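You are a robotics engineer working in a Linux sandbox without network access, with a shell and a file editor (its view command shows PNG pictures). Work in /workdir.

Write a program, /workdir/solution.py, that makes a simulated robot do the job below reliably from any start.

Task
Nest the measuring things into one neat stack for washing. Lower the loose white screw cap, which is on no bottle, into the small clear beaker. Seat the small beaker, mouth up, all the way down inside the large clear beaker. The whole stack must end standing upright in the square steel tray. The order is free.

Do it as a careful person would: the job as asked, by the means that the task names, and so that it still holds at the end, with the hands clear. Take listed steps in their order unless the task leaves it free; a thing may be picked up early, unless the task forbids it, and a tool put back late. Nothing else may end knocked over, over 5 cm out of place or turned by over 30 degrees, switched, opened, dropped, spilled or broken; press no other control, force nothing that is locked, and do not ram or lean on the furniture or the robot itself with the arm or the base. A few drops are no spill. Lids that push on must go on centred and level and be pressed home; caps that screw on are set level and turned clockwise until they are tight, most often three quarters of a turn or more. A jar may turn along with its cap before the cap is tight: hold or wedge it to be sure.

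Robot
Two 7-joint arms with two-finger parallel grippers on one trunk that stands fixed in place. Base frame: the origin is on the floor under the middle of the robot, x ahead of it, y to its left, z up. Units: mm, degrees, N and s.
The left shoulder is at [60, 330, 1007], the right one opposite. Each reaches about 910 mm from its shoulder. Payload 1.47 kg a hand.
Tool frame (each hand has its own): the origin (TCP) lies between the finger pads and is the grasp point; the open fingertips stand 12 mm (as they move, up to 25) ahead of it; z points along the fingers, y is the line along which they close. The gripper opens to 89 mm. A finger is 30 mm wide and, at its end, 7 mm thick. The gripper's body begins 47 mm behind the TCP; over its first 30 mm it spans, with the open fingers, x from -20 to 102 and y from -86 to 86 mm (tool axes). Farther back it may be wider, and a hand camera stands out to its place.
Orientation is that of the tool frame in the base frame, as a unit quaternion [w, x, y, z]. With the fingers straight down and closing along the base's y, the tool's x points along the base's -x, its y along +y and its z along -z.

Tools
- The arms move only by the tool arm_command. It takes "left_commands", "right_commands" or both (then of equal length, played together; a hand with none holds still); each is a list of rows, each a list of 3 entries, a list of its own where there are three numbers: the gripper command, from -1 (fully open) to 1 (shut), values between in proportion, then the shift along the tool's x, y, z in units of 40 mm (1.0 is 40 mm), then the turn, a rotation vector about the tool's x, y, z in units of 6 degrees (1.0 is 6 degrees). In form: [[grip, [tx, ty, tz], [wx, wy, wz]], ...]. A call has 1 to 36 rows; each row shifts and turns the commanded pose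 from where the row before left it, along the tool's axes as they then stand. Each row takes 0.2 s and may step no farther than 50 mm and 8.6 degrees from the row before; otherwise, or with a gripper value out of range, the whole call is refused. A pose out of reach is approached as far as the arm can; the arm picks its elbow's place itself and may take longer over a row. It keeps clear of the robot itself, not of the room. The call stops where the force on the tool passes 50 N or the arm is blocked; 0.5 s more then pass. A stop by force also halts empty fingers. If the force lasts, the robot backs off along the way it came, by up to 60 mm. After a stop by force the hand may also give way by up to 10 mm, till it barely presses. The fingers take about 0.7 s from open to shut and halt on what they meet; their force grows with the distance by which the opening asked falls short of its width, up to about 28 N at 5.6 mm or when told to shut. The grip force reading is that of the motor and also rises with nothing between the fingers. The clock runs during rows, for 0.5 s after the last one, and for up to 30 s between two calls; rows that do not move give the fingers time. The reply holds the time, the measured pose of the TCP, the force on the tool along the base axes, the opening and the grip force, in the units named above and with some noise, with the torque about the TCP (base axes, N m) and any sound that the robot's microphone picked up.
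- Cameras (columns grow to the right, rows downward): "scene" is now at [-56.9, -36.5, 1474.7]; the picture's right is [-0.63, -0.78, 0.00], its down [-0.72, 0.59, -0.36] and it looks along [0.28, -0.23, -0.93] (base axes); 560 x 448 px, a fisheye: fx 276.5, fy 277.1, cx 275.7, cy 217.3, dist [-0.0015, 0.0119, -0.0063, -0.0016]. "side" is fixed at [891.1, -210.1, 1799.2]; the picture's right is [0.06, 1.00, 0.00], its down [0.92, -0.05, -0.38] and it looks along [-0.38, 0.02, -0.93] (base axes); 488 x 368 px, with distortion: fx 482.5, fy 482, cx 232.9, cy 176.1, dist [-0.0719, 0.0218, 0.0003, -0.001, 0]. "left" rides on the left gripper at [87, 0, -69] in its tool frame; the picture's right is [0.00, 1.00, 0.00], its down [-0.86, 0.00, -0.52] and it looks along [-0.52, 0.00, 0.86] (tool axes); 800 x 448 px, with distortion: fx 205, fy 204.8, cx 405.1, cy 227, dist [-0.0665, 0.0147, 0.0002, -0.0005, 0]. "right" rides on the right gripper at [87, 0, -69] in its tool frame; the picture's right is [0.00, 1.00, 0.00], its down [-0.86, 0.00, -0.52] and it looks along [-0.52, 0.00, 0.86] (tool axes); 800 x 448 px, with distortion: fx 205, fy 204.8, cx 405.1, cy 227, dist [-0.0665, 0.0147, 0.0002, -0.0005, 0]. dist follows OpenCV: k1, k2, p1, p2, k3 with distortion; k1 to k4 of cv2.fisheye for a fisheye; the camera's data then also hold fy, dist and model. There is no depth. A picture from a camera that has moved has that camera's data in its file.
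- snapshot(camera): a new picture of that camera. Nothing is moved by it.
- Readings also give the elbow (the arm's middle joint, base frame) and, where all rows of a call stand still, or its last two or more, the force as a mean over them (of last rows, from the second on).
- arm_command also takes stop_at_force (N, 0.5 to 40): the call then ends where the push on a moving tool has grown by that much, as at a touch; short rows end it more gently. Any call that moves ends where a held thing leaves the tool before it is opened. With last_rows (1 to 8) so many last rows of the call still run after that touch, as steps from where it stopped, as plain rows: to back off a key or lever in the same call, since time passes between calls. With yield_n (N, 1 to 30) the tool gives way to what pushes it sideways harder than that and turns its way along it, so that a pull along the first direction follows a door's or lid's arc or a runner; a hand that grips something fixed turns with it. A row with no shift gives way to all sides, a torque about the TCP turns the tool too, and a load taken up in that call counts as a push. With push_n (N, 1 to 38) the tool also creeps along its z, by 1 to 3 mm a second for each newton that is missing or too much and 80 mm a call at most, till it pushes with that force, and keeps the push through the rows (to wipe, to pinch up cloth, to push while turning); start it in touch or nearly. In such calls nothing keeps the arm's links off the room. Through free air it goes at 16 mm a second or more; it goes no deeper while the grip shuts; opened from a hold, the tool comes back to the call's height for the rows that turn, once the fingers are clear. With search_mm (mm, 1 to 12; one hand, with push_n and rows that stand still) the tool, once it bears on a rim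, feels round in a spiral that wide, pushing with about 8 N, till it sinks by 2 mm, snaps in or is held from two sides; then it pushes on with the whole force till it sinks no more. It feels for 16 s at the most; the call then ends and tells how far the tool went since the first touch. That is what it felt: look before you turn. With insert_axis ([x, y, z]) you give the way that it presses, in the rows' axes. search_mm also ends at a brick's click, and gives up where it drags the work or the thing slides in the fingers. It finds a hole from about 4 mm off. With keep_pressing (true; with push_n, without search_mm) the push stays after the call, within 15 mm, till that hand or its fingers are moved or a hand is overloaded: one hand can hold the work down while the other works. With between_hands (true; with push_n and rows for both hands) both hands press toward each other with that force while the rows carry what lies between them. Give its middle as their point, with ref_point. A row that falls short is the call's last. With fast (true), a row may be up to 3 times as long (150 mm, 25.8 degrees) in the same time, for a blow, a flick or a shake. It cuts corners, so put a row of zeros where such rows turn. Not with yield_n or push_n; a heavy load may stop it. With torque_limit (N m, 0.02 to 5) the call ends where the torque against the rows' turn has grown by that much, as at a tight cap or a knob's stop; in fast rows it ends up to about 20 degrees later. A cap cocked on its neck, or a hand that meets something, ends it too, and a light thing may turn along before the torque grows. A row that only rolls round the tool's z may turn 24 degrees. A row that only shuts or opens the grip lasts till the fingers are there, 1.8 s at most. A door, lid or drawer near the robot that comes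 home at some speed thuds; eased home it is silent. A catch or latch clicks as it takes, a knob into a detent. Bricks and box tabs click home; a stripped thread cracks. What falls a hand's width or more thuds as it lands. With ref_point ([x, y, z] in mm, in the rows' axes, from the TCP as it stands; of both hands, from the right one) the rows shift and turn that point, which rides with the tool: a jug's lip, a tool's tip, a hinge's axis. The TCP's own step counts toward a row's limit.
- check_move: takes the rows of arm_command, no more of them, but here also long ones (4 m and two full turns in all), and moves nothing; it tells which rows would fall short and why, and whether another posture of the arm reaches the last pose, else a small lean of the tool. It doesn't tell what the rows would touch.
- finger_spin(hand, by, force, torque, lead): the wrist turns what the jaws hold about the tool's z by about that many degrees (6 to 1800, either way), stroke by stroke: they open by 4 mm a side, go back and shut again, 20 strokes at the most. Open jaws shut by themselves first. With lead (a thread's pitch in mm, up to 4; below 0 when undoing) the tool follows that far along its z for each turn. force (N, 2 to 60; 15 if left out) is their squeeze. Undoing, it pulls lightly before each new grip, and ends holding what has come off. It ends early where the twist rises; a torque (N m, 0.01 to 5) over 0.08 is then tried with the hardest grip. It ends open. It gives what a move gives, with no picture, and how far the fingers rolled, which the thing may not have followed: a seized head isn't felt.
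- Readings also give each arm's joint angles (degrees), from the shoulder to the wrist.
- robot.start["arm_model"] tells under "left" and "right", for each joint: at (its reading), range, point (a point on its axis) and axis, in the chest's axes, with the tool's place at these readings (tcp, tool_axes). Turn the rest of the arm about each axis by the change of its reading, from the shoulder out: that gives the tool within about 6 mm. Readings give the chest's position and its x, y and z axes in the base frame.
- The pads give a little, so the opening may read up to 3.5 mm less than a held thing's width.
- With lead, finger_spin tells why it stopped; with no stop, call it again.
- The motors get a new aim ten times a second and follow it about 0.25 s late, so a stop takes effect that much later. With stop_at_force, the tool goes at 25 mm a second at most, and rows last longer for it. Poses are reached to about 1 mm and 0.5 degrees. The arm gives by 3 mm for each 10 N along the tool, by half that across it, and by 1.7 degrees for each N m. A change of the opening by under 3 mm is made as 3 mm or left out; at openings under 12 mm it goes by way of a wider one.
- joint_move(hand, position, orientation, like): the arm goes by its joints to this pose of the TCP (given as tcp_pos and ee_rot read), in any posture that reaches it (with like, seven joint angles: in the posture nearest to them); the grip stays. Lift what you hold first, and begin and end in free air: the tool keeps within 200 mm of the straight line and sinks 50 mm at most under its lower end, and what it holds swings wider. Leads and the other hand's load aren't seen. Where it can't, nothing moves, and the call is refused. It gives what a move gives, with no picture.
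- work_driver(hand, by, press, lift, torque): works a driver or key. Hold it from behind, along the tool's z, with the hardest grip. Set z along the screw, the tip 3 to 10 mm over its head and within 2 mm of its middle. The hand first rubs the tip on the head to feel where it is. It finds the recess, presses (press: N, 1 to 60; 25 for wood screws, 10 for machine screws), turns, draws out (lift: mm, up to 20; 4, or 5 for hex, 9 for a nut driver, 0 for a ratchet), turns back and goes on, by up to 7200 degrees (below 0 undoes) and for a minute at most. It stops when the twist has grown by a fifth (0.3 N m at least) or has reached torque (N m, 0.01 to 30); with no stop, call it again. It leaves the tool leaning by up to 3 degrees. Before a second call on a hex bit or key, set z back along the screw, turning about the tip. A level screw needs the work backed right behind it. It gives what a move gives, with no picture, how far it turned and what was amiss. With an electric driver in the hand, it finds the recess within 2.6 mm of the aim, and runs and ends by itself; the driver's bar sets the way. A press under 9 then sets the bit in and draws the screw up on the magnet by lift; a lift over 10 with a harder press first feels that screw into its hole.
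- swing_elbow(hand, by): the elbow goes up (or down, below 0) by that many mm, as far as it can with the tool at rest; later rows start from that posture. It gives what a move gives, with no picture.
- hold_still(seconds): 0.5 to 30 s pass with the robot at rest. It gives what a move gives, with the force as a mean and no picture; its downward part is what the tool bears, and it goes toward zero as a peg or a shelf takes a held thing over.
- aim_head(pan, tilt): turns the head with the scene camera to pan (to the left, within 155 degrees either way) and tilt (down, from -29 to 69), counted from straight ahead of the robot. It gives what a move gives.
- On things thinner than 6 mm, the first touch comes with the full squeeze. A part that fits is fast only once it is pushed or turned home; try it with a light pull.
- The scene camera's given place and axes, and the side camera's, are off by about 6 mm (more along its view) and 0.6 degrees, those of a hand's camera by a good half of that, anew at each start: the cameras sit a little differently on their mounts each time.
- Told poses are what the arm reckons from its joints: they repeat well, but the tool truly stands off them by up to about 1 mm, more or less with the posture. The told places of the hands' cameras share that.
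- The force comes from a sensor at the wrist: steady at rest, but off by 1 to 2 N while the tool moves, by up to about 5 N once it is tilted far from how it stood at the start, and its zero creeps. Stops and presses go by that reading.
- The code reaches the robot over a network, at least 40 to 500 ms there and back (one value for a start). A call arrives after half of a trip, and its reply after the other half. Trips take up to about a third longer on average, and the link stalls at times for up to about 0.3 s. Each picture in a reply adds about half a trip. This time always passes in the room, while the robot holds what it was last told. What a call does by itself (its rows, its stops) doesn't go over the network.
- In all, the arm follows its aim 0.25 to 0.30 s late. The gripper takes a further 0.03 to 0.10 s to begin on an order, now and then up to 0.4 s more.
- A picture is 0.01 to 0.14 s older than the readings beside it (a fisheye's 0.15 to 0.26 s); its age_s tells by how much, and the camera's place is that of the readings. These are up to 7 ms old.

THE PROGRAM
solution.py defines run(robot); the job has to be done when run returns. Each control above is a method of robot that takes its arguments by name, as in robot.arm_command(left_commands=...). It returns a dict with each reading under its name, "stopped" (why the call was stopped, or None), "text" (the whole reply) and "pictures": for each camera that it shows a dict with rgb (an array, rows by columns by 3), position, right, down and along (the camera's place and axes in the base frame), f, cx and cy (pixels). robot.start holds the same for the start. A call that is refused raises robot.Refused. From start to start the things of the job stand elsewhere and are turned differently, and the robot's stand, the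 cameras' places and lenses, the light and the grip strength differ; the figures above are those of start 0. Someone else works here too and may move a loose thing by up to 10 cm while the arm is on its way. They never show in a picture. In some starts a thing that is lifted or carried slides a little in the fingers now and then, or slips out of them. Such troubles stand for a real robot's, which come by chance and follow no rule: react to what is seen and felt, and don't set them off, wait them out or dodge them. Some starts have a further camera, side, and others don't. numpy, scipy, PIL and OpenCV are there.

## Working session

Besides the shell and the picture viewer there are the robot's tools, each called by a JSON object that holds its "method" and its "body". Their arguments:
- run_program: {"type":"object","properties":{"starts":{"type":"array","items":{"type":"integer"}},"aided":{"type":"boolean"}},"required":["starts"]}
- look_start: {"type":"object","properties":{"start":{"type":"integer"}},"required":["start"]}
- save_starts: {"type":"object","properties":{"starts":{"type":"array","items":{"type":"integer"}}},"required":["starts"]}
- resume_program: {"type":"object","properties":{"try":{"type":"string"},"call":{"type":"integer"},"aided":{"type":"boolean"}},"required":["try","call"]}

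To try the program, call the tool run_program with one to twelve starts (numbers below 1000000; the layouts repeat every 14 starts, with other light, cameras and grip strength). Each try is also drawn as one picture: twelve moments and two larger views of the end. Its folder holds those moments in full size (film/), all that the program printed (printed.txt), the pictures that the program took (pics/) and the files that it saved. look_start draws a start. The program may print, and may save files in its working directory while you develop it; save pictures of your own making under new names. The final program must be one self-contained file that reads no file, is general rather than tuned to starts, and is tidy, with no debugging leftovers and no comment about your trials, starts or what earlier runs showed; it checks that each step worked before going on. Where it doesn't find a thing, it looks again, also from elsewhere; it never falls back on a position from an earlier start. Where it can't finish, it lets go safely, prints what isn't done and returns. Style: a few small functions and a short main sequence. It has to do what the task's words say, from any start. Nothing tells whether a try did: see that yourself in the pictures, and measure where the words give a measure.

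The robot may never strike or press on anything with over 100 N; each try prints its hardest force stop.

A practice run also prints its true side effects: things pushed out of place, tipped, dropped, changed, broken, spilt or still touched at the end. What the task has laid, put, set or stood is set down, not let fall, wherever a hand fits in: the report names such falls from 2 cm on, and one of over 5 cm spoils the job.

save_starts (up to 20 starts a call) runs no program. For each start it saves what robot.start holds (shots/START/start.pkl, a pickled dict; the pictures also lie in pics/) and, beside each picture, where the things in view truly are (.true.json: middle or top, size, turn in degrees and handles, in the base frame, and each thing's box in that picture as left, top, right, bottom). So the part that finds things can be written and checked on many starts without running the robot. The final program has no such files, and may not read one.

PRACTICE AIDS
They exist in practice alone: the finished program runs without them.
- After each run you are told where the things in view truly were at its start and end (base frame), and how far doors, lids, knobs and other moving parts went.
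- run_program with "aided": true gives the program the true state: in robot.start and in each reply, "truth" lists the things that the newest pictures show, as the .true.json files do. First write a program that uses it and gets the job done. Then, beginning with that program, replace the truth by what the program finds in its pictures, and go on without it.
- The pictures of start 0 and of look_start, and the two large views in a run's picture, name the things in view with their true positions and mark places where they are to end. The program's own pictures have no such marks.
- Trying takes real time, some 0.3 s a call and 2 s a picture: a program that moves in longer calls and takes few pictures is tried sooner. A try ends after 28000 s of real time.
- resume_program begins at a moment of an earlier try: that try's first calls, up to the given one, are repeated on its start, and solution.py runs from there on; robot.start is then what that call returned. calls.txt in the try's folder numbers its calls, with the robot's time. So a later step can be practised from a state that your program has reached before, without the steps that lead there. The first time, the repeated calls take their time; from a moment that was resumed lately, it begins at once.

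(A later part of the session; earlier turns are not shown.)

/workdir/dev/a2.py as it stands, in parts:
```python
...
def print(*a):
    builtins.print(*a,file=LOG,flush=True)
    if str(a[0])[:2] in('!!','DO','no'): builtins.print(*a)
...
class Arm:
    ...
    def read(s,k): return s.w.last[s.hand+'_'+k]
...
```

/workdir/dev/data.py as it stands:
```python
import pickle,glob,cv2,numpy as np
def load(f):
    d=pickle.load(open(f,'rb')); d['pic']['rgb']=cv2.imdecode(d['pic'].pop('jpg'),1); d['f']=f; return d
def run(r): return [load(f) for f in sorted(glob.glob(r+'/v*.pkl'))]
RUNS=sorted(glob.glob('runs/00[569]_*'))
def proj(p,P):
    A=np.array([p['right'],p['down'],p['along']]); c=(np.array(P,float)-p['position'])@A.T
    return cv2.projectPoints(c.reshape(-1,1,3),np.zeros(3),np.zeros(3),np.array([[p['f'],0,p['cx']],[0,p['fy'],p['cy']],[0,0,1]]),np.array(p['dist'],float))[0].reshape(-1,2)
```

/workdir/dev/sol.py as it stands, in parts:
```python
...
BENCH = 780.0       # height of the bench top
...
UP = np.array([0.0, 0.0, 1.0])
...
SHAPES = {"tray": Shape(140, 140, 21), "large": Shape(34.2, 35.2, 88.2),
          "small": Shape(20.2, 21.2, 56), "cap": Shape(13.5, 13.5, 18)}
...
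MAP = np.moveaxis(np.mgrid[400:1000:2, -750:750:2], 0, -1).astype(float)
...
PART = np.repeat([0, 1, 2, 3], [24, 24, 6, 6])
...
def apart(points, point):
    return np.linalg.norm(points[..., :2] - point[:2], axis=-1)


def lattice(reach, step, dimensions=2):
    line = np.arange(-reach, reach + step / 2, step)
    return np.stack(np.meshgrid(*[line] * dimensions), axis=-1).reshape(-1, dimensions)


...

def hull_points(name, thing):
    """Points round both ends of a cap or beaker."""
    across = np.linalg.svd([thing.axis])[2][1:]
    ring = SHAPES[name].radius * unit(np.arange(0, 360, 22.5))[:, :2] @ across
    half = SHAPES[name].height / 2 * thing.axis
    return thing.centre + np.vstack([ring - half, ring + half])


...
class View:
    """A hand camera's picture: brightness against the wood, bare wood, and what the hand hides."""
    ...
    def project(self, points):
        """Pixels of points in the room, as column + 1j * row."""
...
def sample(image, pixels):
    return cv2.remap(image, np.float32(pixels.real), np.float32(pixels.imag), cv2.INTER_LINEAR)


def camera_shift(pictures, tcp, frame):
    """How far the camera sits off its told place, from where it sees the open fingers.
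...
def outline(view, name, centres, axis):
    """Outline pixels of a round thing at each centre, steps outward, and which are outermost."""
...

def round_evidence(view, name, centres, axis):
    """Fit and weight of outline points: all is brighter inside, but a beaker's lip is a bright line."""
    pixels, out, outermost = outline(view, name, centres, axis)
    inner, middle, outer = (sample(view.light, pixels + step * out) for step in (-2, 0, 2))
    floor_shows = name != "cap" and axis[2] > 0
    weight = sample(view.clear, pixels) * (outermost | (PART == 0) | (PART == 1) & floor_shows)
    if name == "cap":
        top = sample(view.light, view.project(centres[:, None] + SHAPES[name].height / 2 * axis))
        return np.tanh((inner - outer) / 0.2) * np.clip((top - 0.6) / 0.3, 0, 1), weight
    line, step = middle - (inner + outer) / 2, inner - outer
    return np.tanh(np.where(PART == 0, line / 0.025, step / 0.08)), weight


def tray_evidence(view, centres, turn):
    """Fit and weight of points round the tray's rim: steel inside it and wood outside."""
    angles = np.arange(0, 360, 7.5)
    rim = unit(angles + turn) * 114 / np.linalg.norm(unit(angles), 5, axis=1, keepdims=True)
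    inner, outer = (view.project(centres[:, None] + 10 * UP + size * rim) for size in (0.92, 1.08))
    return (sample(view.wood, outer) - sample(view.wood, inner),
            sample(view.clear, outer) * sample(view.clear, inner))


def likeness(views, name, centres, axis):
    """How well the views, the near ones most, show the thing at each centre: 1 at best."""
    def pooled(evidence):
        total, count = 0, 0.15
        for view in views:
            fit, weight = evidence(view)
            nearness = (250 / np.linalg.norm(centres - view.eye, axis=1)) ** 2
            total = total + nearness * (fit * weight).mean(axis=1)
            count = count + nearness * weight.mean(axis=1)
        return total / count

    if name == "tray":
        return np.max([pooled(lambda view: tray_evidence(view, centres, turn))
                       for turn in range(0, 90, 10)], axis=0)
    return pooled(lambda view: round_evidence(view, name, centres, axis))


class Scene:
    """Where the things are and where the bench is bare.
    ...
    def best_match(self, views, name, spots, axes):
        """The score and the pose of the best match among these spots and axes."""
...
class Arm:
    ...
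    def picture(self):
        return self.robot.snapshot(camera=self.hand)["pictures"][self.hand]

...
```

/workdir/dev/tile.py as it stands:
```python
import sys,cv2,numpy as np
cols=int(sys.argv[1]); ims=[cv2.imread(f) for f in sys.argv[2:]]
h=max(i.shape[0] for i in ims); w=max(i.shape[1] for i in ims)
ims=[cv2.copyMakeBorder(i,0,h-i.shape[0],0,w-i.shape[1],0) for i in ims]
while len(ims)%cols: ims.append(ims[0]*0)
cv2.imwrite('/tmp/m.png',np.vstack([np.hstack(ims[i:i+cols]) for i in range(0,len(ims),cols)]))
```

```bash
cd /workdir; ls runs/015_start100 runs/015_start100/pics | head -50; head -30 runs/015_start100/calls.txt; cat runs/015_start100/pics/$(ls runs/015_start100/pics | grep json | head -1)
```

```text
runs/015_start100:
calls.txt
film
film.png
pics
printed.txt
solution.py

runs/015_start100/pics:
000_left.json
000_left.png
000_right.json
000_right.png
000_scene.json
000_scene.png
000_side.json
000_side.png
007_right.json
007_right.png
010_right.json
010_right.png
012_right.json
012_right.png
015_right.json
015_right.png
019_left.json
019_left.png
021_left.json
021_left.png
024_left.json
024_left.png
026_left.json
026_left.png
036_right.json
036_right.png
039_right.json
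039_right.png
041_right.json
041_right.png
045_left.json
045_left.png
047_left.json
047_left.png
050_left.json
050_left.png
060_right.json
060_right.png
062_right.json
062_right.png
065_right.json
1 2.1 s joint_move
2 3.1 s arm_command
3 9.0 s joint_move
4 10.0 s arm_command
5 11.7 s arm_command
6 12.0 s snapshot
7 14.1 s arm_command
8 14.4 s snapshot
9 16.5 s arm_command
10 16.8 s snapshot
11 20.2 s arm_command
12 20.6 s snapshot
13 23.8 s arm_command
14 25.4 s arm_command
15 25.6 s snapshot
16 28.0 s arm_command
17 28.2 s snapshot
18 31.3 s arm_command
19 31.5 s snapshot
20 35.6 s arm_command
21 35.9 s snapshot
22 48.3 s joint_move
23 49.3 s arm_command
24 50.3 s arm_command
25 53.1 s arm_command
26 54.4 s joint_move
27 55.4 s arm_command
28 57.9 s arm_command
29 58.2 s snapshot
30 60.5 s arm_command
{"position": [167.1, 681.0, 1234.5], "right": [0.0011, 1.0, 0.0008], "down": [0.8561, -0.0014, 0.5168], "along": [0.5168, 0.0001, -0.8561], "f": 205.0, "cx": 405.1, "cy": 227.0, "fy": 204.8, "dist": [-0.0665, 0.0147, 0.0002, -0.0005, 0], "model": "radial", "age_s": 0.044}
```

View /workdir/runs/015_start100/film.png

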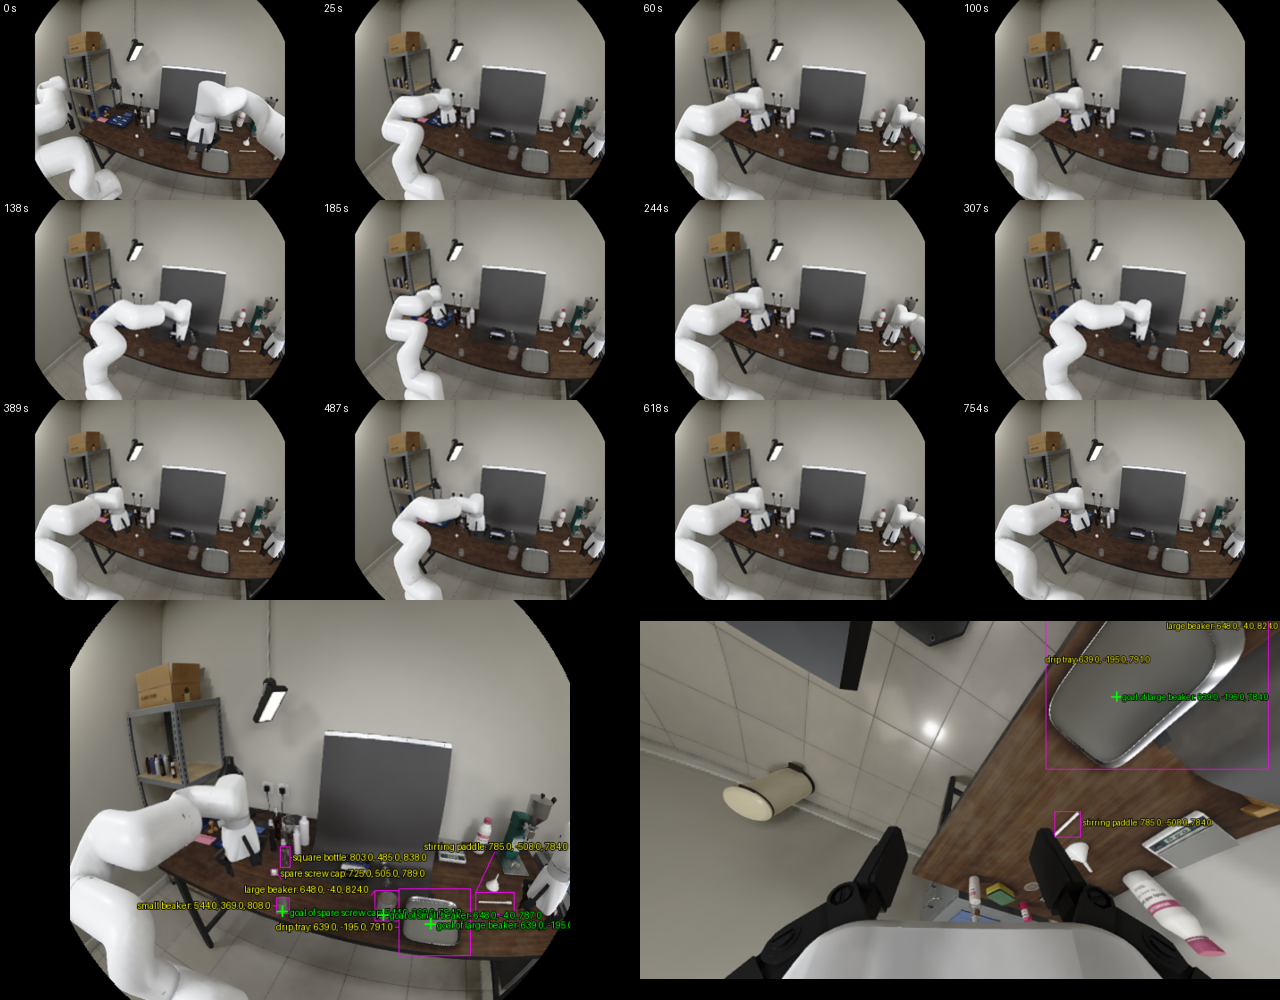

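```bash
cd /workdir && cat > dev/raw.py <<'EOF'
# load views of a plain (un-hooked) run from its pics folder
import sys,glob,json,cv2,numpy as np,time; sys.path.insert(0,'dev')
import sol; from sol import *
def rawpics(r):
    out=[]
    for f in sorted(glob.glob(r+'/pics/*.json')):
        if '/000_' in f: continue
        p=json.load(open(f)); p={k:(np.array(v) if isinstance(v,list) else v) for k,v in p.items()}
        p['rgb']=cv2.imread(f[:-4]+'png')[...,::-1].copy(); p['hand']=f.split('_')[-1][:-5]; p['f_']=f; out.append(p)
    return out
CAM=np.array([[0,1,0],[-0.8561,0,-0.5168],[-0.5168,0,0.8561]])
def toolpose(p):
    A=np.array([p['right'],p['down'],p['along']]); fr=A.T@CAM
    return p['position']-fr@[87,0,-69],fr
def rawviews(r,a=0,b=8):
    P=rawpics(r); sh={}
    for h in('right','left'):
        q=[p for p in P[:8] if p['hand']==h]; sh[h]=camera_shift(q,*toolpose(q[-1]))
    return [View(p,sh[p['hand']]) for p in P[a:b]],sh
EOF
cat > /tmp/a.py <<'EOF'
import sys; sys.path.insert(0,'dev')
from raw import *
V,sh=rawviews('runs/015_start100',0,8); print(sh)
c=np.array([[544,369,808.]])
for v in V: print(np.round(v.eye),'%.2f'%likeness([v],'small',c+np.c_[lattice(4,1),np.zeros(81)],UP).max(), np.round(v.project(c)))
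print(likeness(V,'small',c+np.c_[lattice(4,1),np.zeros(81)],UP).max())
old=Scene.refined
def ref(s,V,k,th,r):
    sc,t=old(s,V,k,th,r); print(k,sc,t); return sc,t
Scene.refined=ref
try: Scene(V)
except Surprise as e: print(e)
wood=np.zeros(MAP.shape[:2],bool)
for view in V: wood|=sample(view.wood*view.clear,view.project(np.insert(MAP,2,BENCH,2)))>0.9
im=cv2.cvtColor(np.uint8(wood)*255,cv2.COLOR_GRAY2BGR); cv2.circle(im,((369+750)//2,(544-400)//2),14,(0,0,255))
cv2.imwrite('/tmp/w.png',im[::-1,::-1])
for i in (4,5): cv2.imwrite('/tmp/v%d.png'%i,V[i].picture['rgb'][...,::-1]); cv2.imwrite('/tmp/w%d.png'%i,np.uint8(V[i].wood*255))
EOF
python3 /tmp/a.py && python3 dev/tile.py 2 /tmp/v4.png /tmp/w4.png /tmp/v5.png /tmp/w5.png /tmp/w.png
```

```text
{'right': array([-3. ,  4.6,  1. ]), 'left': array([ 0.8,  2.8, -2.8])}
[ 521. -426. 1071.] 0.00 [11816.-11174.j]
[ 520. -242. 1063.] 0.00 [4447.-1456.j]
[ 508.  -63. 1062.] 0.24 [759.+143.j]
[ 587.  -18. 1052.] 0.00 [-11018.-11181.j]
[ 520.  422. 1074.] 0.81 [354.+96.j]
[ 516.  239. 1063.] 0.77 [500.+162.j]
[ 505.   62. 1065.] 0.62 [649.+149.j]
[ 589.   14. 1053.] 0.53 [429.+317.j]
0.7681525334092206
tray 0.653333644268915 Thing(centre=array([ 642.2  , -193.225,  790.5  ]), axis=array([0., 0., 1.]))
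large 0.669930733137092 Thing(centre=array([649.05 ,  -4.075, 824.1  ]), axis=array([0., 0., 1.]))
small 0.38797950622641164 Thing(centre=array([633.4  ,  -7.075, 812.   ]), axis=array([0., 0., 1.]))
small 0.41426424443062726 Thing(centre=array([637.275,  -7.775, 805.2  ]), axis=array([ 0.70710678, -0.70710678, -0.        ]))
the small beaker was not found
```

View /tmp/m.png

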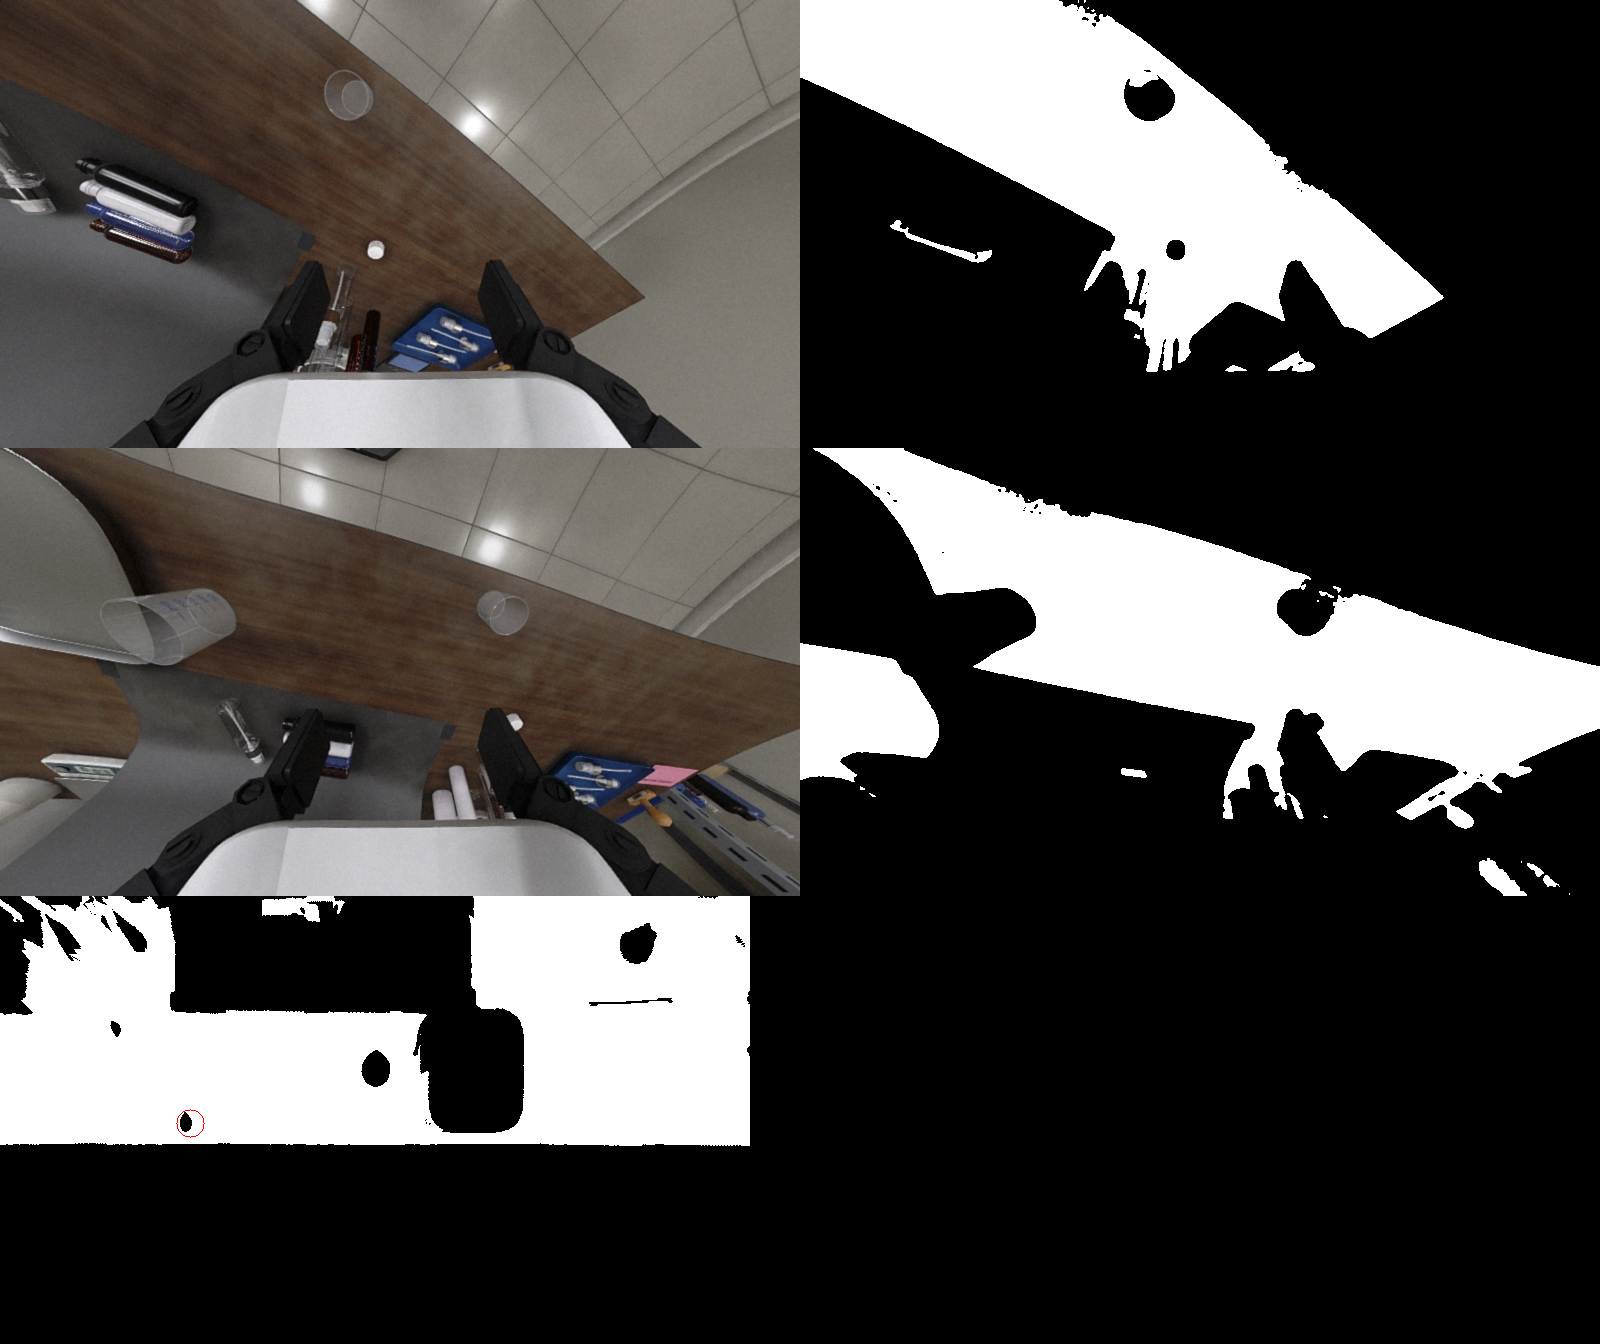

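```bash
cd /workdir; cat > /tmp/a.py <<'EOF'
import sys; sys.path.insert(0,'dev')
from raw import *
V,sh=rawviews('runs/015_start100',0,8)
s=Scene.__new__(Scene); s.things={}
m=(MAP[...,0]>500)&(MAP[...,0]<840)&(abs(MAP[...,1])<640)&(MAP.sum(axis=2)%4==0)
print(m.sum())
for name in ('large','small','cap'):
    t=time.time(); print(s.best_match(V,name,MAP[m],[UP]),time.time()-t)
import data
ims=[]
for r,rng in (('runs/014_start29',None),('runs/007_start13',None)):
    D=data.run(r)
    for i,d in enumerate(D):
        T=d['T'].get('cap')
        if T and T['tilt']>30: print(r,i,d['hand'],T, np.round(d['pic']['position']))
EOF
python3 /tmp/a.py | cut -c1-200 | head -60; nproc
```

```text
53996
(np.float64(0.5369580024878464), Thing(centre=array([648. ,  -4. , 824.1]), axis=array([0., 0., 1.]))) 5.512030839920044
(np.float64(0.7681525334092206), Thing(centre=array([544., 368., 808.]), axis=array([0., 0., 1.]))) 5.812251091003418
(np.float64(0.7677331913957819), Thing(centre=array([724., 504., 789.]), axis=array([0., 0., 1.]))) 5.607227563858032
runs/014_start29 11 right {'xy': array([577., 257.]), 'z': 789.0, 'tilt': 180, 'yaw': 73.0, 'foot': 780.0} [ 520. -420. 1070.]
runs/014_start29 12 right {'xy': array([577., 257.]), 'z': 789.0, 'tilt': 180, 'yaw': 73.0, 'foot': 780.0} [ 515. -237. 1060.]
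runs/014_start29 13 right {'xy': array([577., 257.]), 'z': 789.0, 'tilt': 180, 'yaw': 73.0, 'foot': 780.0} [ 503.  -60. 1060.]
runs/014_start29 14 right {'xy': array([577., 257.]), 'z': 789.0, 'tilt': 180, 'yaw': 73.0, 'foot': 780.0} [ 590.  -13. 1051.]
runs/014_start29 15 left {'xy': array([577., 257.]), 'z': 789.0, 'tilt': 180, 'yaw': 73.0, 'foot': 780.0} [ 518.  420. 1071.]
runs/014_start29 16 left {'xy': array([577., 257.]), 'z': 789.0, 'tilt': 180, 'yaw': 73.0, 'foot': 780.0} [ 516.  238. 1059.]
runs/014_start29 17 left {'xy': array([577., 257.]), 'z': 789.0, 'tilt': 180, 'yaw': 73.0, 'foot': 780.0} [ 504.   59. 1059.]
runs/014_start29 18 left {'xy': array([577., 257.]), 'z': 789.0, 'tilt': 180, 'yaw': 73.0, 'foot': 780.0} [ 590.   12. 1051.]
runs/014_start29 19 left {'xy': array([577., 257.]), 'z': 789.0, 'tilt': 180, 'yaw': 73.0, 'foot': 780.0} [598. 308. 908.]
runs/014_start29 20 left {'xy': array([577., 257.]), 'z': 789.0, 'tilt': 180, 'yaw': 73.0, 'foot': 780.0} [ 538.  153. 1020.]
runs/014_start29 21 right {'xy': array([577., 257.]), 'z': 789.0, 'tilt': 180, 'yaw': 73.0, 'foot': 780.0} [ 518. -420. 1071.]
runs/014_start29 22 right {'xy': array([577., 257.]), 'z': 789.0, 'tilt': 180, 'yaw': 73.0, 'foot': 780.0} [ 516. -237. 1059.]
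runs/014_start29 23 right {'xy': array([577., 257.]), 'z': 789.0, 'tilt': 180, 'yaw': 73.0, 'foot': 780.0} [ 503.  -61. 1058.]
runs/014_start29 24 right {'xy': array([577., 257.]), 'z': 789.0, 'tilt': 180, 'yaw': 73.0, 'foot': 780.0} [ 590.  -14. 1050.]
runs/014_start29 25 left {'xy': array([577., 257.]), 'z': 789.0, 'tilt': 180, 'yaw': 73.0, 'foot': 780.0} [ 519.  421. 1070.]
runs/014_start29 26 left {'xy': array([577., 257.]), 'z': 789.0, 'tilt': 180, 'yaw': 73.0, 'foot': 780.0} [ 516.  236. 1059.]
runs/014_start29 27 left {'xy': array([577., 257.]), 'z': 789.0, 'tilt': 180, 'yaw': 73.0, 'foot': 780.0} [ 503.   60. 1060.]
runs/014_start29 28 left {'xy': array([577., 257.]), 'z': 789.0, 'tilt': 180, 'yaw': 73.0, 'foot': 780.0} [ 590.   13. 1050.]
runs/014_start29 29 left {'xy': array([577., 257.]), 'z': 789.0, 'tilt': 180, 'yaw': 73.0, 'foot': 780.0} [566. 130. 947.]
runs/014_start29 30 left {'xy': array([577., 257.]), 'z': 789.0, 'tilt': 180, 'yaw': 73.0, 'foot': 780.0} [ 436.   60. 1020.]
runs/014_start29 31 right {'xy': array([577., 257.]), 'z': 789.0, 'tilt': 180, 'yaw': 73.0, 'foot': 780.0} [725.  58. 993.]
runs/014_start29 32 right {'xy': array([577., 257.]), 'z': 789.0, 'tilt': 180, 'yaw': 73.0, 'foot': 780.0} [ 518. -420. 1071.]
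runs/014_start29 33 right {'xy': array([577., 257.]), 'z': 789.0, 'tilt': 180, 'yaw': 73.0, 'foot': 780.0} [ 516. -238. 1058.]
runs/014_start29 34 right {'xy': array([577., 257.]), 'z': 789.0, 'tilt': 180, 'yaw': 73.0, 'foot': 780.0} [ 503.  -60. 1061.]
runs/014_start29 35 right {'xy': array([577., 257.]), 'z': 789.0, 'tilt': 180, 'yaw': 73.0, 'foot': 780.0} [ 591.  -14. 1050.]
runs/014_start29 36 left {'xy': array([577., 257.]), 'z': 789.0, 'tilt': 180, 'yaw': 73.0, 'foot': 780.0} [ 519.  420. 1072.]
runs/014_start29 37 left {'xy': array([577., 257.]), 'z': 789.0, 'tilt': 180, 'yaw': 73.0, 'foot': 780.0} [ 516.  238. 1058.]
runs/014_start29 38 left {'xy': array([577., 257.]), 'z': 789.0, 'tilt': 180, 'yaw': 73.0, 'foot': 780.0} [ 502.   61. 1061.]
runs/014_start29 39 left {'xy': array([577., 257.]), 'z': 789.0, 'tilt': 180, 'yaw': 73.0, 'foot': 780.0} [ 590.   13. 1050.]
runs/014_start29 40 right {'xy': array([577., 257.]), 'z': 789.0, 'tilt': 180, 'yaw': 73.0, 'foot': 780.0} [452.  58. 945.]
runs/014_start29 41 right {'xy': array([577., 257.]), 'z': 789.0, 'tilt': 180, 'yaw': 73.0, 'foot': 780.0} [ 458.  -42. 1020.]
runs/014_start29 42 left {'xy': array([577., 257.]), 'z': 789.0, 'tilt': 180, 'yaw': 73.0, 'foot': 780.0} [577.  74. 978.]
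runs/014_start29 43 left {'xy': array([577., 257.]), 'z': 789.0, 'tilt': 180, 'yaw': 73.0, 'foot': 780.0} [ 455.  124. 1020.]
runs/014_start29 44 right {'xy': array([577., 257.]), 'z': 789.0, 'tilt': 180, 'yaw': 73.0, 'foot': 780.0} [ 519. -420. 1070.]
runs/014_start29 45 right {'xy': array([577., 257.]), 'z': 789.0, 'tilt': 180, 'yaw': 73.0, 'foot': 780.0} [ 516. -237. 1059.]
runs/014_start29 46 right {'xy': array([577., 257.]), 'z': 789.0, 'tilt': 180, 'yaw': 73.0, 'foot': 780.0} [ 502.  -60. 1060.]
runs/014_start29 47 right {'xy': array([577., 257.]), 'z': 789.0, 'tilt': 180, 'yaw': 73.0, 'foot': 780.0} [ 590.  -14. 1051.]
runs/014_start29 48 left {'xy': array([577., 257.]), 'z': 789.0, 'tilt': 180, 'yaw': 73.0, 'foot': 780.0} [ 519.  420. 1069.]
runs/014_start29 49 left {'xy': array([577., 257.]), 'z': 789.0, 'tilt': 180, 'yaw': 73.0, 'foot': 780.0} [ 515.  238. 1060.]
runs/014_start29 50 left {'xy': array([577., 257.]), 'z': 789.0, 'tilt': 180, 'yaw': 73.0, 'foot': 780.0} [ 504.   59. 1060.]
runs/014_start29 51 left {'xy': array([577., 257.]), 'z': 789.0, 'tilt': 180, 'yaw': 73.0, 'foot': 780.0} [ 589.   12. 1050.]
runs/014_start29 52 left {'xy': array([577., 257.]), 'z': 789.0, 'tilt': 180, 'yaw': 73.0, 'foot': 780.0} [477. -42. 946.]
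runs/014_start29 53 left {'xy': array([577., 257.]), 'z': 789.0, 'tilt': 180, 'yaw': 73.0, 'foot': 780.0} [ 437.   41. 1020.]
runs/014_start29 54 right {'xy': array([577., 257.]), 'z': 789.0, 'tilt': 180, 'yaw': 73.0, 'foot': 780.0} [472. 134. 979.]
runs/014_start29 55 right {'xy': array([577., 257.]), 'z': 789.0, 'tilt': 180, 'yaw': 73.0, 'foot': 780.0} [ 533.  -19. 1020.]
runs/014_start29 56 right {'xy': array([577., 257.]), 'z': 789.0, 'tilt': 180, 'yaw': 73.0, 'foot': 780.0} [ 518. -420. 1070.]
runs/014_start29 57 right {'xy': array([577., 257.]), 'z': 789.0, 'tilt': 180, 'yaw': 73.0, 'foot': 780.0} [ 516. -237. 1058.]
runs/014_start29 58 right {'xy': array([577., 257.]), 'z': 789.0, 'tilt': 180, 'yaw': 73.0, 'foot': 780.0} [ 503.  -61. 1062.]
runs/014_start29 59 right {'xy': array([577., 257.]), 'z': 789.0, 'tilt': 180, 'yaw': 73.0, 'foot': 780.0} [ 590.  -14. 1050.]
runs/014_start29 60 left {'xy': array([577., 257.]), 'z': 789.0, 'tilt': 180, 'yaw': 73.0, 'foot': 780.0} [ 519.  421. 1071.]
runs/014_start29 61 left {'xy': array([577., 257.]), 'z': 789.0, 'tilt': 180, 'yaw': 73.0, 'foot': 780.0} [ 518.  238. 1060.]
runs/014_start29 62 left {'xy': array([577., 257.]), 'z': 789.0, 'tilt': 180, 'yaw': 73.0, 'foot': 780.0} [ 503.   59. 1061.]
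runs/014_start29 63 left {'xy': array([577., 257.]), 'z': 789.0, 'tilt': 180, 'yaw': 73.0, 'foot': 780.0} [ 589.   14. 1051.]
runs/014_start29 64 right {'xy': array([577., 257.]), 'z': 789.0, 'tilt': 180, 'yaw': 73.0, 'foot': 780.0} [453.  41. 947.]
runs/014_start29 65 right {'xy': array([577., 257.]), 'z': 789.0, 'tilt': 180, 'yaw': 73.0, 'foot': 780.0} [ 438.  -60. 1020.]
runs/014_start29 66 right {'xy': array([577., 257.]), 'z': 789.0, 'tilt': 180, 'yaw': 73.0, 'foot': 780.0} [558.  14. 978.]
2
```

```bash
cd /workdir && cat > /tmp/a.py <<'EOF'
import sys; sys.path.insert(0,'dev')
from raw import *
import data
tiles=[]
def crop(d,c):
    v=View(d['pic'],d['shift'] if d.get('shift') is not None else np.zeros(3)); px=v.project(np.array([c]))[0]
    x,y=int(px.real),int(px.imag)
    if not(25<x<775 and 25<y<420): return
    im=cv2.resize(d['pic']['rgb'][y-25:y+25,x-25:x+25,::-1],None,fx=4,fy=4,interpolation=cv2.INTER_CUBIC)
    s=likeness([v],'cap',np.array([c])+np.c_[lattice(4,1),np.zeros(81)],UP).max()
    cv2.putText(im,'%.2f %.2f'%(s,sample(v.light,v.project(np.array([[c]])+9*UP))[0,0]),(2,14),0,.5,(0,255,0)); tiles.append(im)
for r in sorted(glob.glob('runs/0*')):
    fs=sorted(glob.glob(r+'/v*.pkl'))[:32]
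    n=0
    for f in fs:
        d=data.load(f); T=d['T'].get('cap')
        if T and T.get('tilt',0)>30 and T['z']>780 and n<9:
            k=len(tiles); crop(d,np.r_[T['xy'],T['z']]); n+=len(tiles)-k
    if n: print(r,n,T)
while len(tiles)%8: tiles.append(tiles[0]*0)
cv2.imwrite('/tmp/m.png',np.vstack([np.hstack(tiles[i:i+8]) for i in range(0,len(tiles),8)]))
EOF
python3 /tmp/a.py | cut -c1-200 | head -60
```

```text
runs/006_start4 1 {'xy': array([135., 200.]), 'z': 16.0, 'tilt': 55, 'yaw': -6.0, 'foot': -4.0}
runs/006_start8 1 {'xy': array([846., 350.]), 'z': 789.0, 'tilt': 180, 'yaw': 147.0, 'foot': 780.0}
runs/007_start13 9 {'xy': array([589., 400.]), 'z': 789.0, 'tilt': 179, 'yaw': -120.0, 'foot': 780.0}
runs/012_start22 8 {'xy': array([659., 144.]), 'z': 801.0, 'tilt': 90, 'yaw': 98.0, 'foot': 784.0}
runs/012_start23 9 {'xy': array([623., 272.]), 'z': 801.0, 'tilt': 90, 'yaw': 79.0, 'foot': 784.0}
runs/012_start24 9 {'xy': array([ 636., -194.]), 'z': 805.0, 'tilt': 90, 'yaw': 7.0, 'foot': 789.0}
runs/013_start25 8 {'xy': array([583.,  95.]), 'z': 796.0, 'tilt': 90, 'yaw': 171.0, 'foot': 779.0}
runs/013_start26 2 {'xy': array([694., 145.]), 'z': 796.0, 'tilt': 91, 'yaw': 98.0, 'foot': 777.0}
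runs/013_start27 6 {'xy': array([523., 350.]), 'z': 793.0, 'tilt': 0, 'yaw': -160.0, 'foot': 784.0}
runs/014_start28 9 {'xy': array([659.,  83.]), 'z': 796.0, 'tilt': 90, 'yaw': 150.0, 'foot': 779.0}
runs/014_start29 9 {'xy': array([577., 257.]), 'z': 789.0, 'tilt': 180, 'yaw': 73.0, 'foot': 780.0}
```

View /tmp/m.png

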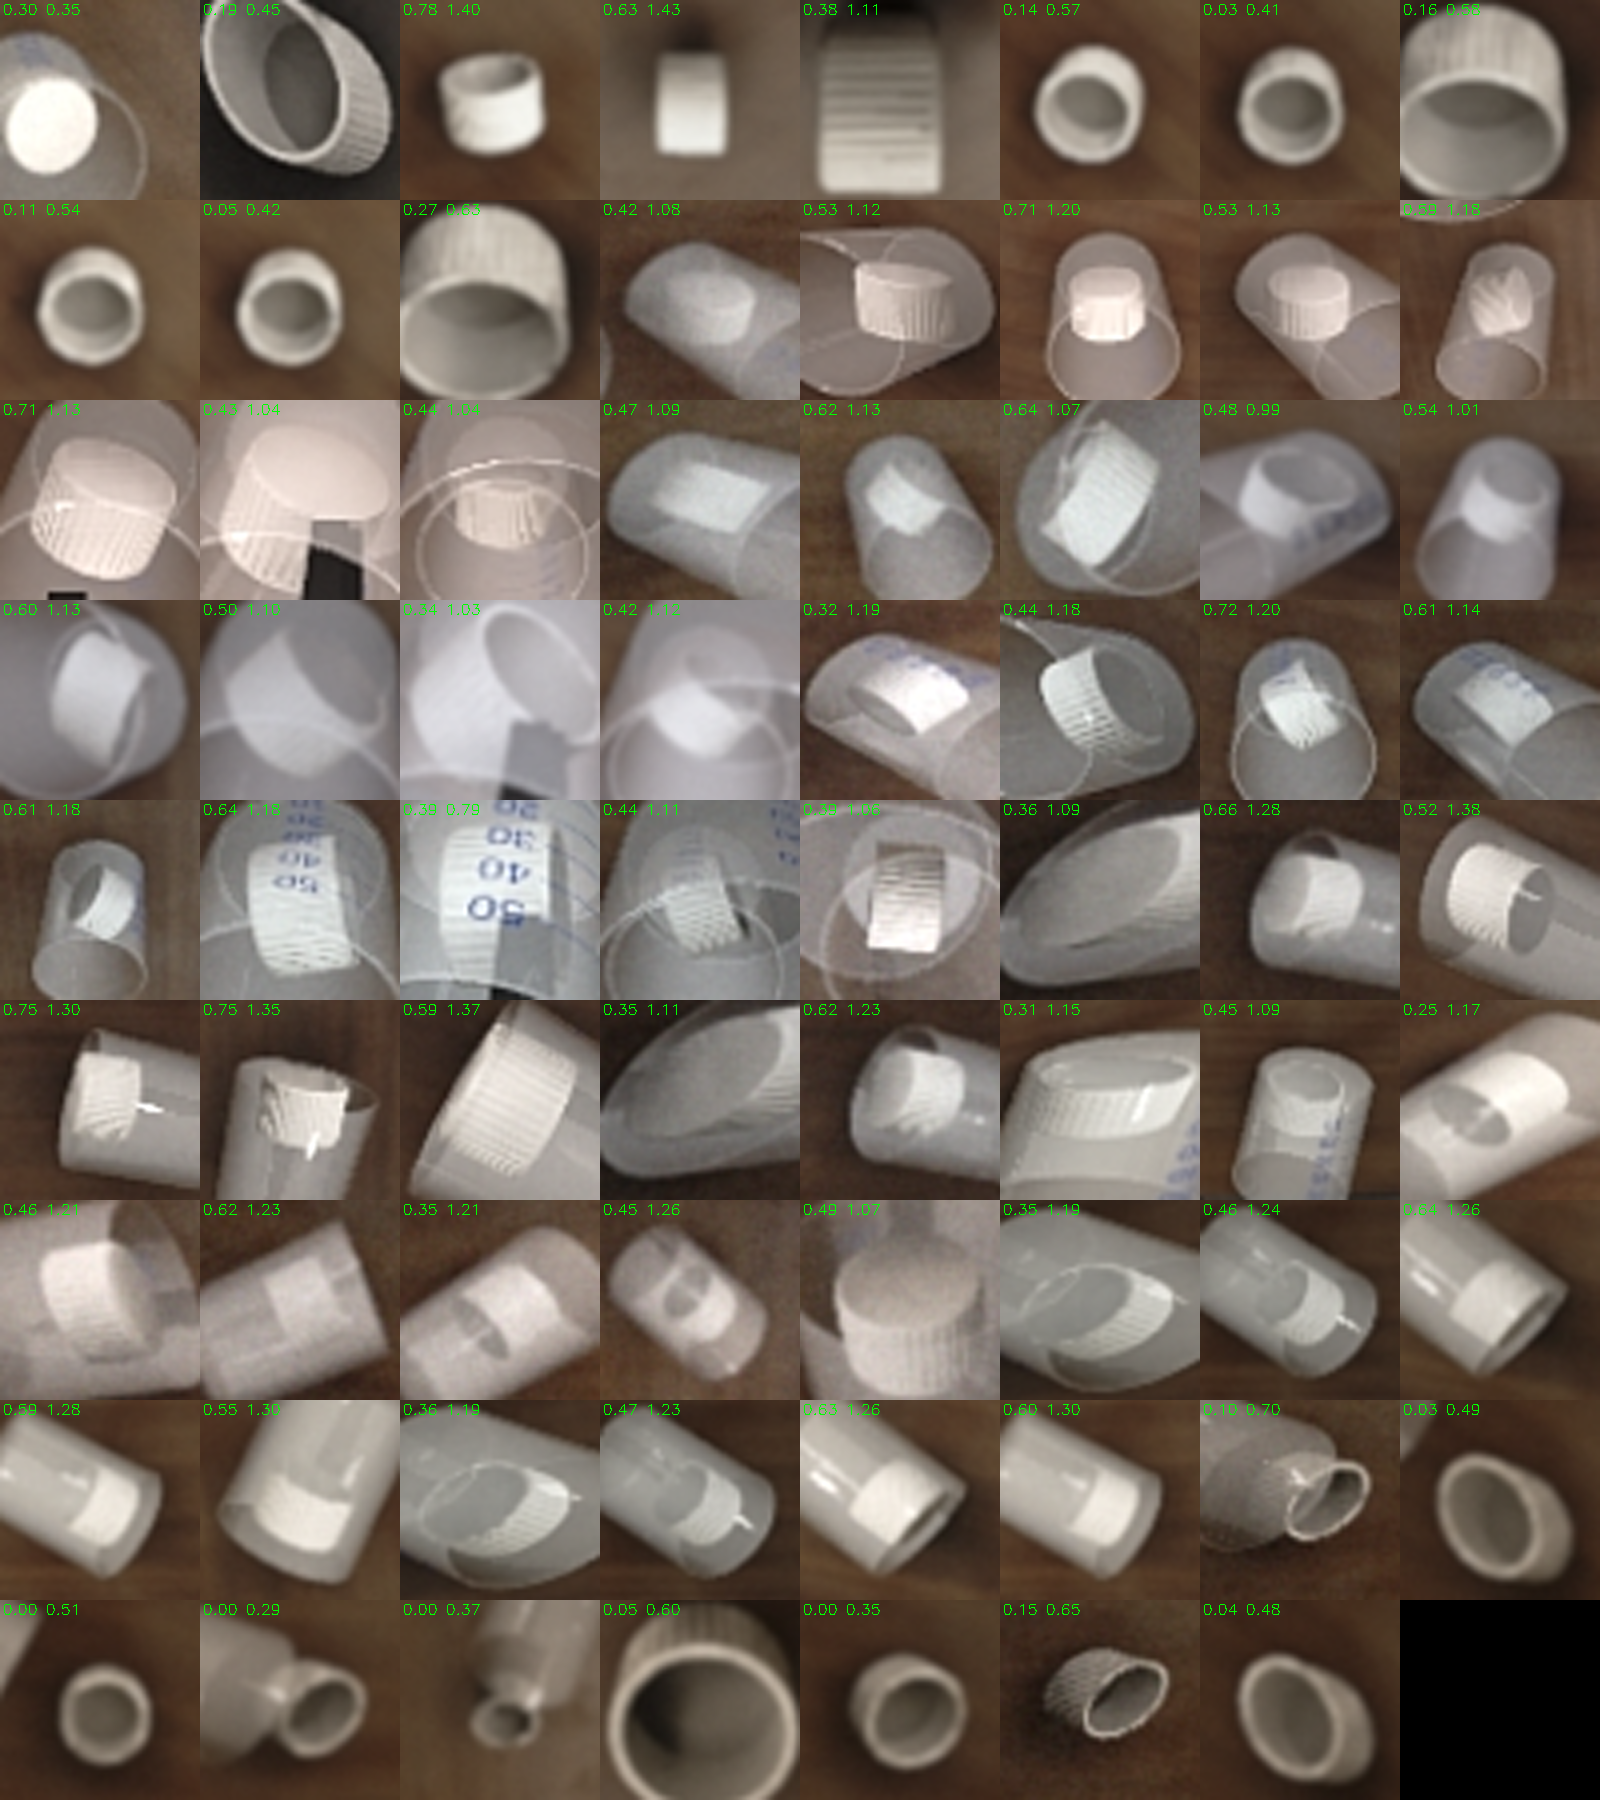

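```bash
cd /workdir && cp dev/sol.py dev/sol_v2.py && cat > /tmp/a.py <<'EOF'
import sys; sys.path.insert(0,'dev')
from raw import *
import data
# redness of floor and wood in the third survey picture of each run
for r in sorted(glob.glob('runs/01[0-5]_*')):
    if '015' in r: P=rawpics(r)[:8]
    else: P=[data.load(f)['pic'] for f in sorted(glob.glob(r+'/v*.pkl'))[:8]]
    out=[]
    for p in (P[0],P[1],P[4],P[5]):
        v=View(p); rgb=cv2.GaussianBlur(np.float32(p['rgb']),(0,0),.8); w=np.median(rgb[425:445,330:470],axis=(0,1))
        R,_,B=cv2.split(cv2.blur(rgb+5,(3,3))/(w+5)); q=R/B
        s=np.sign(p['position'][1])
        def reg(x0,x1):
            G=np.moveaxis(np.mgrid[x0:x1:4,300:600:4],0,-1)*[1,s]; a=sample(q,v.project(np.insert(G,2,780,2))); return a[a>0.3]
        f=reg(380,435); wd=reg(570,680)
        out.append('%.2f/%.2f %.2f/%.2f'%(np.median(f) if len(f) else 0,np.percentile(f,97) if len(f) else 0,np.percentile(wd,10),np.median(wd)))
    print(r[5:],' | '.join(out),np.round(w))
EOF
python3 /tmp/a.py
```

```text
010_start0 1.08/1.12 1.04/1.05 | 1.09/1.10 1.02/1.04 | 1.08/1.09 1.43/1.57 | 1.09/1.11 1.30/1.43 [192. 200. 213.]
010_start3 1.09/1.13 1.06/1.73 | 1.14/1.16 1.07/1.72 | 1.14/1.16 1.68/1.83 | 1.14/1.27 1.47/1.62 [189. 185. 176.]
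011_start15 1.11/1.13 1.07/1.65 | 1.13/1.16 1.08/1.64 | 1.14/1.16 1.70/1.83 | 1.15/1.22 1.50/1.64 [222. 211. 207.]
011_start16 1.09/1.14 1.65/1.75 | 1.14/1.16 1.65/1.79 | 1.12/1.13 1.55/1.72 | 1.11/1.26 1.31/1.44 [155. 156. 152.]
011_start18 1.10/1.12 1.58/1.71 | 1.13/1.14 1.09/1.72 | 1.14/1.15 1.07/1.79 | 1.14/1.23 1.04/1.39 [178. 173. 165.]
011_start19 1.12/1.15 1.63/1.76 | 1.15/1.17 1.64/1.76 | 1.17/1.19 1.23/1.88 | 1.17/1.30 1.06/1.65 [215. 200. 190.]
011_start20 1.13/1.15 1.09/1.73 | 1.16/1.18 1.10/1.73 | 1.18/1.21 1.82/1.93 | 1.17/1.26 1.54/1.78 [195. 194. 187.]
011_start21 1.13/1.15 1.07/1.48 | 1.15/1.17 1.08/1.13 | 1.17/1.18 1.65/1.80 | 1.13/1.19 1.41/1.54 [236. 230. 226.]
012_start22 1.11/1.13 1.45/1.60 | 1.13/1.14 1.42/1.56 | 1.12/1.13 1.46/1.66 | 1.13/1.14 1.36/1.63 [247. 233. 229.]
012_start23 1.06/1.10 1.46/1.61 | 1.10/1.11 1.43/1.57 | 1.05/1.06 1.36/1.51 | 1.05/1.06 1.31/1.49 [127. 124. 126.]
012_start24 1.08/1.12 1.50/1.68 | 1.12/1.13 1.38/1.62 | 1.10/1.12 1.49/1.66 | 1.12/1.13 1.45/1.67 [218. 224. 226.]
013_start25 1.06/1.10 1.62/1.77 | 1.10/1.11 1.60/1.72 | 1.12/1.14 1.67/1.78 | 1.13/1.14 1.68/1.80 [227. 222. 217.]
013_start26 1.10/1.12 1.09/1.57 | 1.14/1.15 1.07/1.54 | 1.14/1.16 1.58/1.75 | 1.15/1.16 1.61/1.79 [242. 237. 230.]
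013_start27 1.05/1.08 1.59/1.74 | 1.10/1.11 1.60/1.75 | 1.09/1.11 1.61/1.81 | 1.10/1.11 1.61/1.80 [231. 221. 216.]
014_start28 1.13/1.15 1.07/1.10 | 1.16/1.17 1.08/1.10 | 1.17/1.19 1.64/1.81 | 1.19/1.21 1.70/1.87 [196. 191. 186.]
014_start29 1.06/1.13 1.11/1.77 | 1.12/1.16 1.08/1.81 | 1.14/1.16 1.73/1.89 | 1.14/1.15 1.70/1.87 [203. 190. 175.]
014_start31 1.12/1.14 1.10/1.62 | 1.15/1.16 1.10/1.59 | 1.16/1.18 1.66/1.80 | 1.17/1.18 1.68/1.83 [215. 210. 207.]
015_start100 1.12/1.14 1.52/1.67 | 1.14/1.16 1.51/1.66 | 1.12/1.15 1.52/1.68 | 1.13/1.15 1.52/1.69 [199. 199. 204.]
015_start101 1.08/1.11 1.07/1.52 | 1.11/1.13 1.06/1.49 | 1.12/1.14 1.54/1.69 | 1.13/1.14 1.55/1.72 [242. 238. 238.]
015_start102 1.09/1.13 1.60/1.78 | 1.13/1.15 1.58/1.78 | 1.13/1.14 1.41/1.65 | 1.15/1.16 1.14/1.60 [189. 180. 180.]
```

```bash
cd /workdir && python3 - <<'EOF'
s=open('dev/sol.py').read()
a=s.index('def round_evidence'); b=s.index('def tray_evidence')
s=s[:a]+'''def beaker_evidence(view, name, centres, axis):
    """Fit and weight of outline points: all is brighter inside, but the lip is a bright line."""
    pixels, out, outermost = outline(view, name, centres, axis)
    inner, middle, outer = (sample(view.light, pixels + step * out) for step in (-2, 0, 2))
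    line, step = middle - (inner + outer) / 2, inner - outer
    return (np.tanh(np.where(PART == 0, line / 0.025, step / 0.08)),
            sample(view.clear, pixels) * (outermost | (PART == 0) | (PART == 1) & (axis[2] > 0)))


def cap_evidence(view, centres, axis, hollow):
    """Fit and weight of outline points; the top is white, or just its rim if the hollow faces up."""
    pixels, out, outermost = outline(view, "cap", centres, axis)
    inner, rim, outer = (sample(view.light, pixels + step * out) for step in (-2, -0.7, 2))
    weight = sample(view.clear, pixels)
    if hollow:
        line = rim - (sample(view.light, pixels - 3.5 * out) + outer) / 2
        return np.tanh(np.where(PART == 0, line / 0.2, (inner - outer) / 0.3)), weight * (outermost | (PART == 0))
    top = sample(view.light, view.project(centres[:, None] + half_height("cap", axis) * UP))
    return (np.tanh((inner - outer) / 0.2) * np.clip((top - 0.6) / 0.3, 0, 1),
            weight * (outermost | (PART == 0) & (axis[2] > 0)))


'''+s[b:]
s=s.replace('''    return pooled(lambda view: round_evidence(view, name, centres, axis))
''','''    if name == "cap":
        return np.max([pooled(lambda view: cap_evidence(view, centres, axis, hollow))
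                       for hollow in range(2 if axis[2] else 1)], axis=0)
    return pooled(lambda view: beaker_evidence(view, name, centres, axis))
''')
s=s.replace('''def hull_points(''','''def half_height(name, axis):
    return SHAPES[name].height / 2 if axis[2] else SHAPES[name].radius


def hull_points(''')
open('dev/sol.py','w').write(s)
EOF
cat > /tmp/a.py <<'EOF'
import sys; sys.path.insert(0,'dev')
from raw import *
import data
def pooled(views,centres,ev):
    total,count=0,.15
    for v in views:
        fit,w=ev(v); n=(250/np.linalg.norm(centres-v.eye,axis=1))**2
        total=total+n*(fit*w).mean(1); count=count+n*w.mean(1)
    return total/count
G=np.moveaxis(np.mgrid[-640:640:3,450:890:3],0,-1)[...,::-1].reshape(-1,2)
for r,a in [('runs/014_start29',11),('runs/014_start29',21),('runs/010_start0',0),('runs/011_start15',0),('runs/011_start19',0),('runs/012_start23',0)]:
    D=[data.load(f) for f in sorted(glob.glob(r+'/v*.pkl'))[a:a+12]]
    sh={d['hand']:d['shift'] for d in D if d['shift'] is not None}
    V=[View(d['pic'],sh.get(d['hand'],np.zeros(3))) for d in D[:8]]; T=D[7]['T']['cap']
    C=np.c_[G,np.full(len(G),789.)]; near=apart(C,T['xy'])<15
    for h in (0,1):
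        s=np.concatenate([pooled(V,c,lambda v:cap_evidence(v,c,UP,h)) for c in np.array_split(C,60)])
        i=np.argmax(np.where(near,-1,s)); j=np.argmax(np.where(near,s,-1))
        print(r,T['tilt'],'hollow',h,'true %.2f e%.0f'%(s[j],apart(C[j],T['xy'])),'false %.2f'%s[i],C[i,:2])
EOF
python3 /tmp/a.py
```

```text
runs/014_start29 180 hollow 0 true 0.20 e11 false 0.51 [561. 179.]
runs/014_start29 180 hollow 1 true 0.56 e4 false 0.35 [888. 512.]
runs/014_start29 180 hollow 0 true 0.10 e14 false 0.53 [888. 512.]
runs/014_start29 180 hollow 1 true 0.58 e4 false 0.40 [888. 512.]
runs/010_start0 0 hollow 0 true 0.23 e6 false 0.75 [657. -67.]
runs/010_start0 0 hollow 1 true 0.38 e7 false 0.53 [657. -67.]
runs/011_start15 0 hollow 0 true 0.12 e10 false 0.62 [843. 260.]
runs/011_start15 0 hollow 1 true 0.27 e6 false 0.43 [888. 506.]
runs/011_start19 0 hollow 0 true 0.20 e9 false 0.84 [645. 413.]
runs/011_start19 0 hollow 1 true 0.26 e9 false 0.54 [645. 413.]
runs/012_start23 0 hollow 0 true 0.88 e3 false 0.51 [888. 455.]
runs/012_start23 0 hollow 1 true 0.66 e0 false 0.46 [888. 458.]
```

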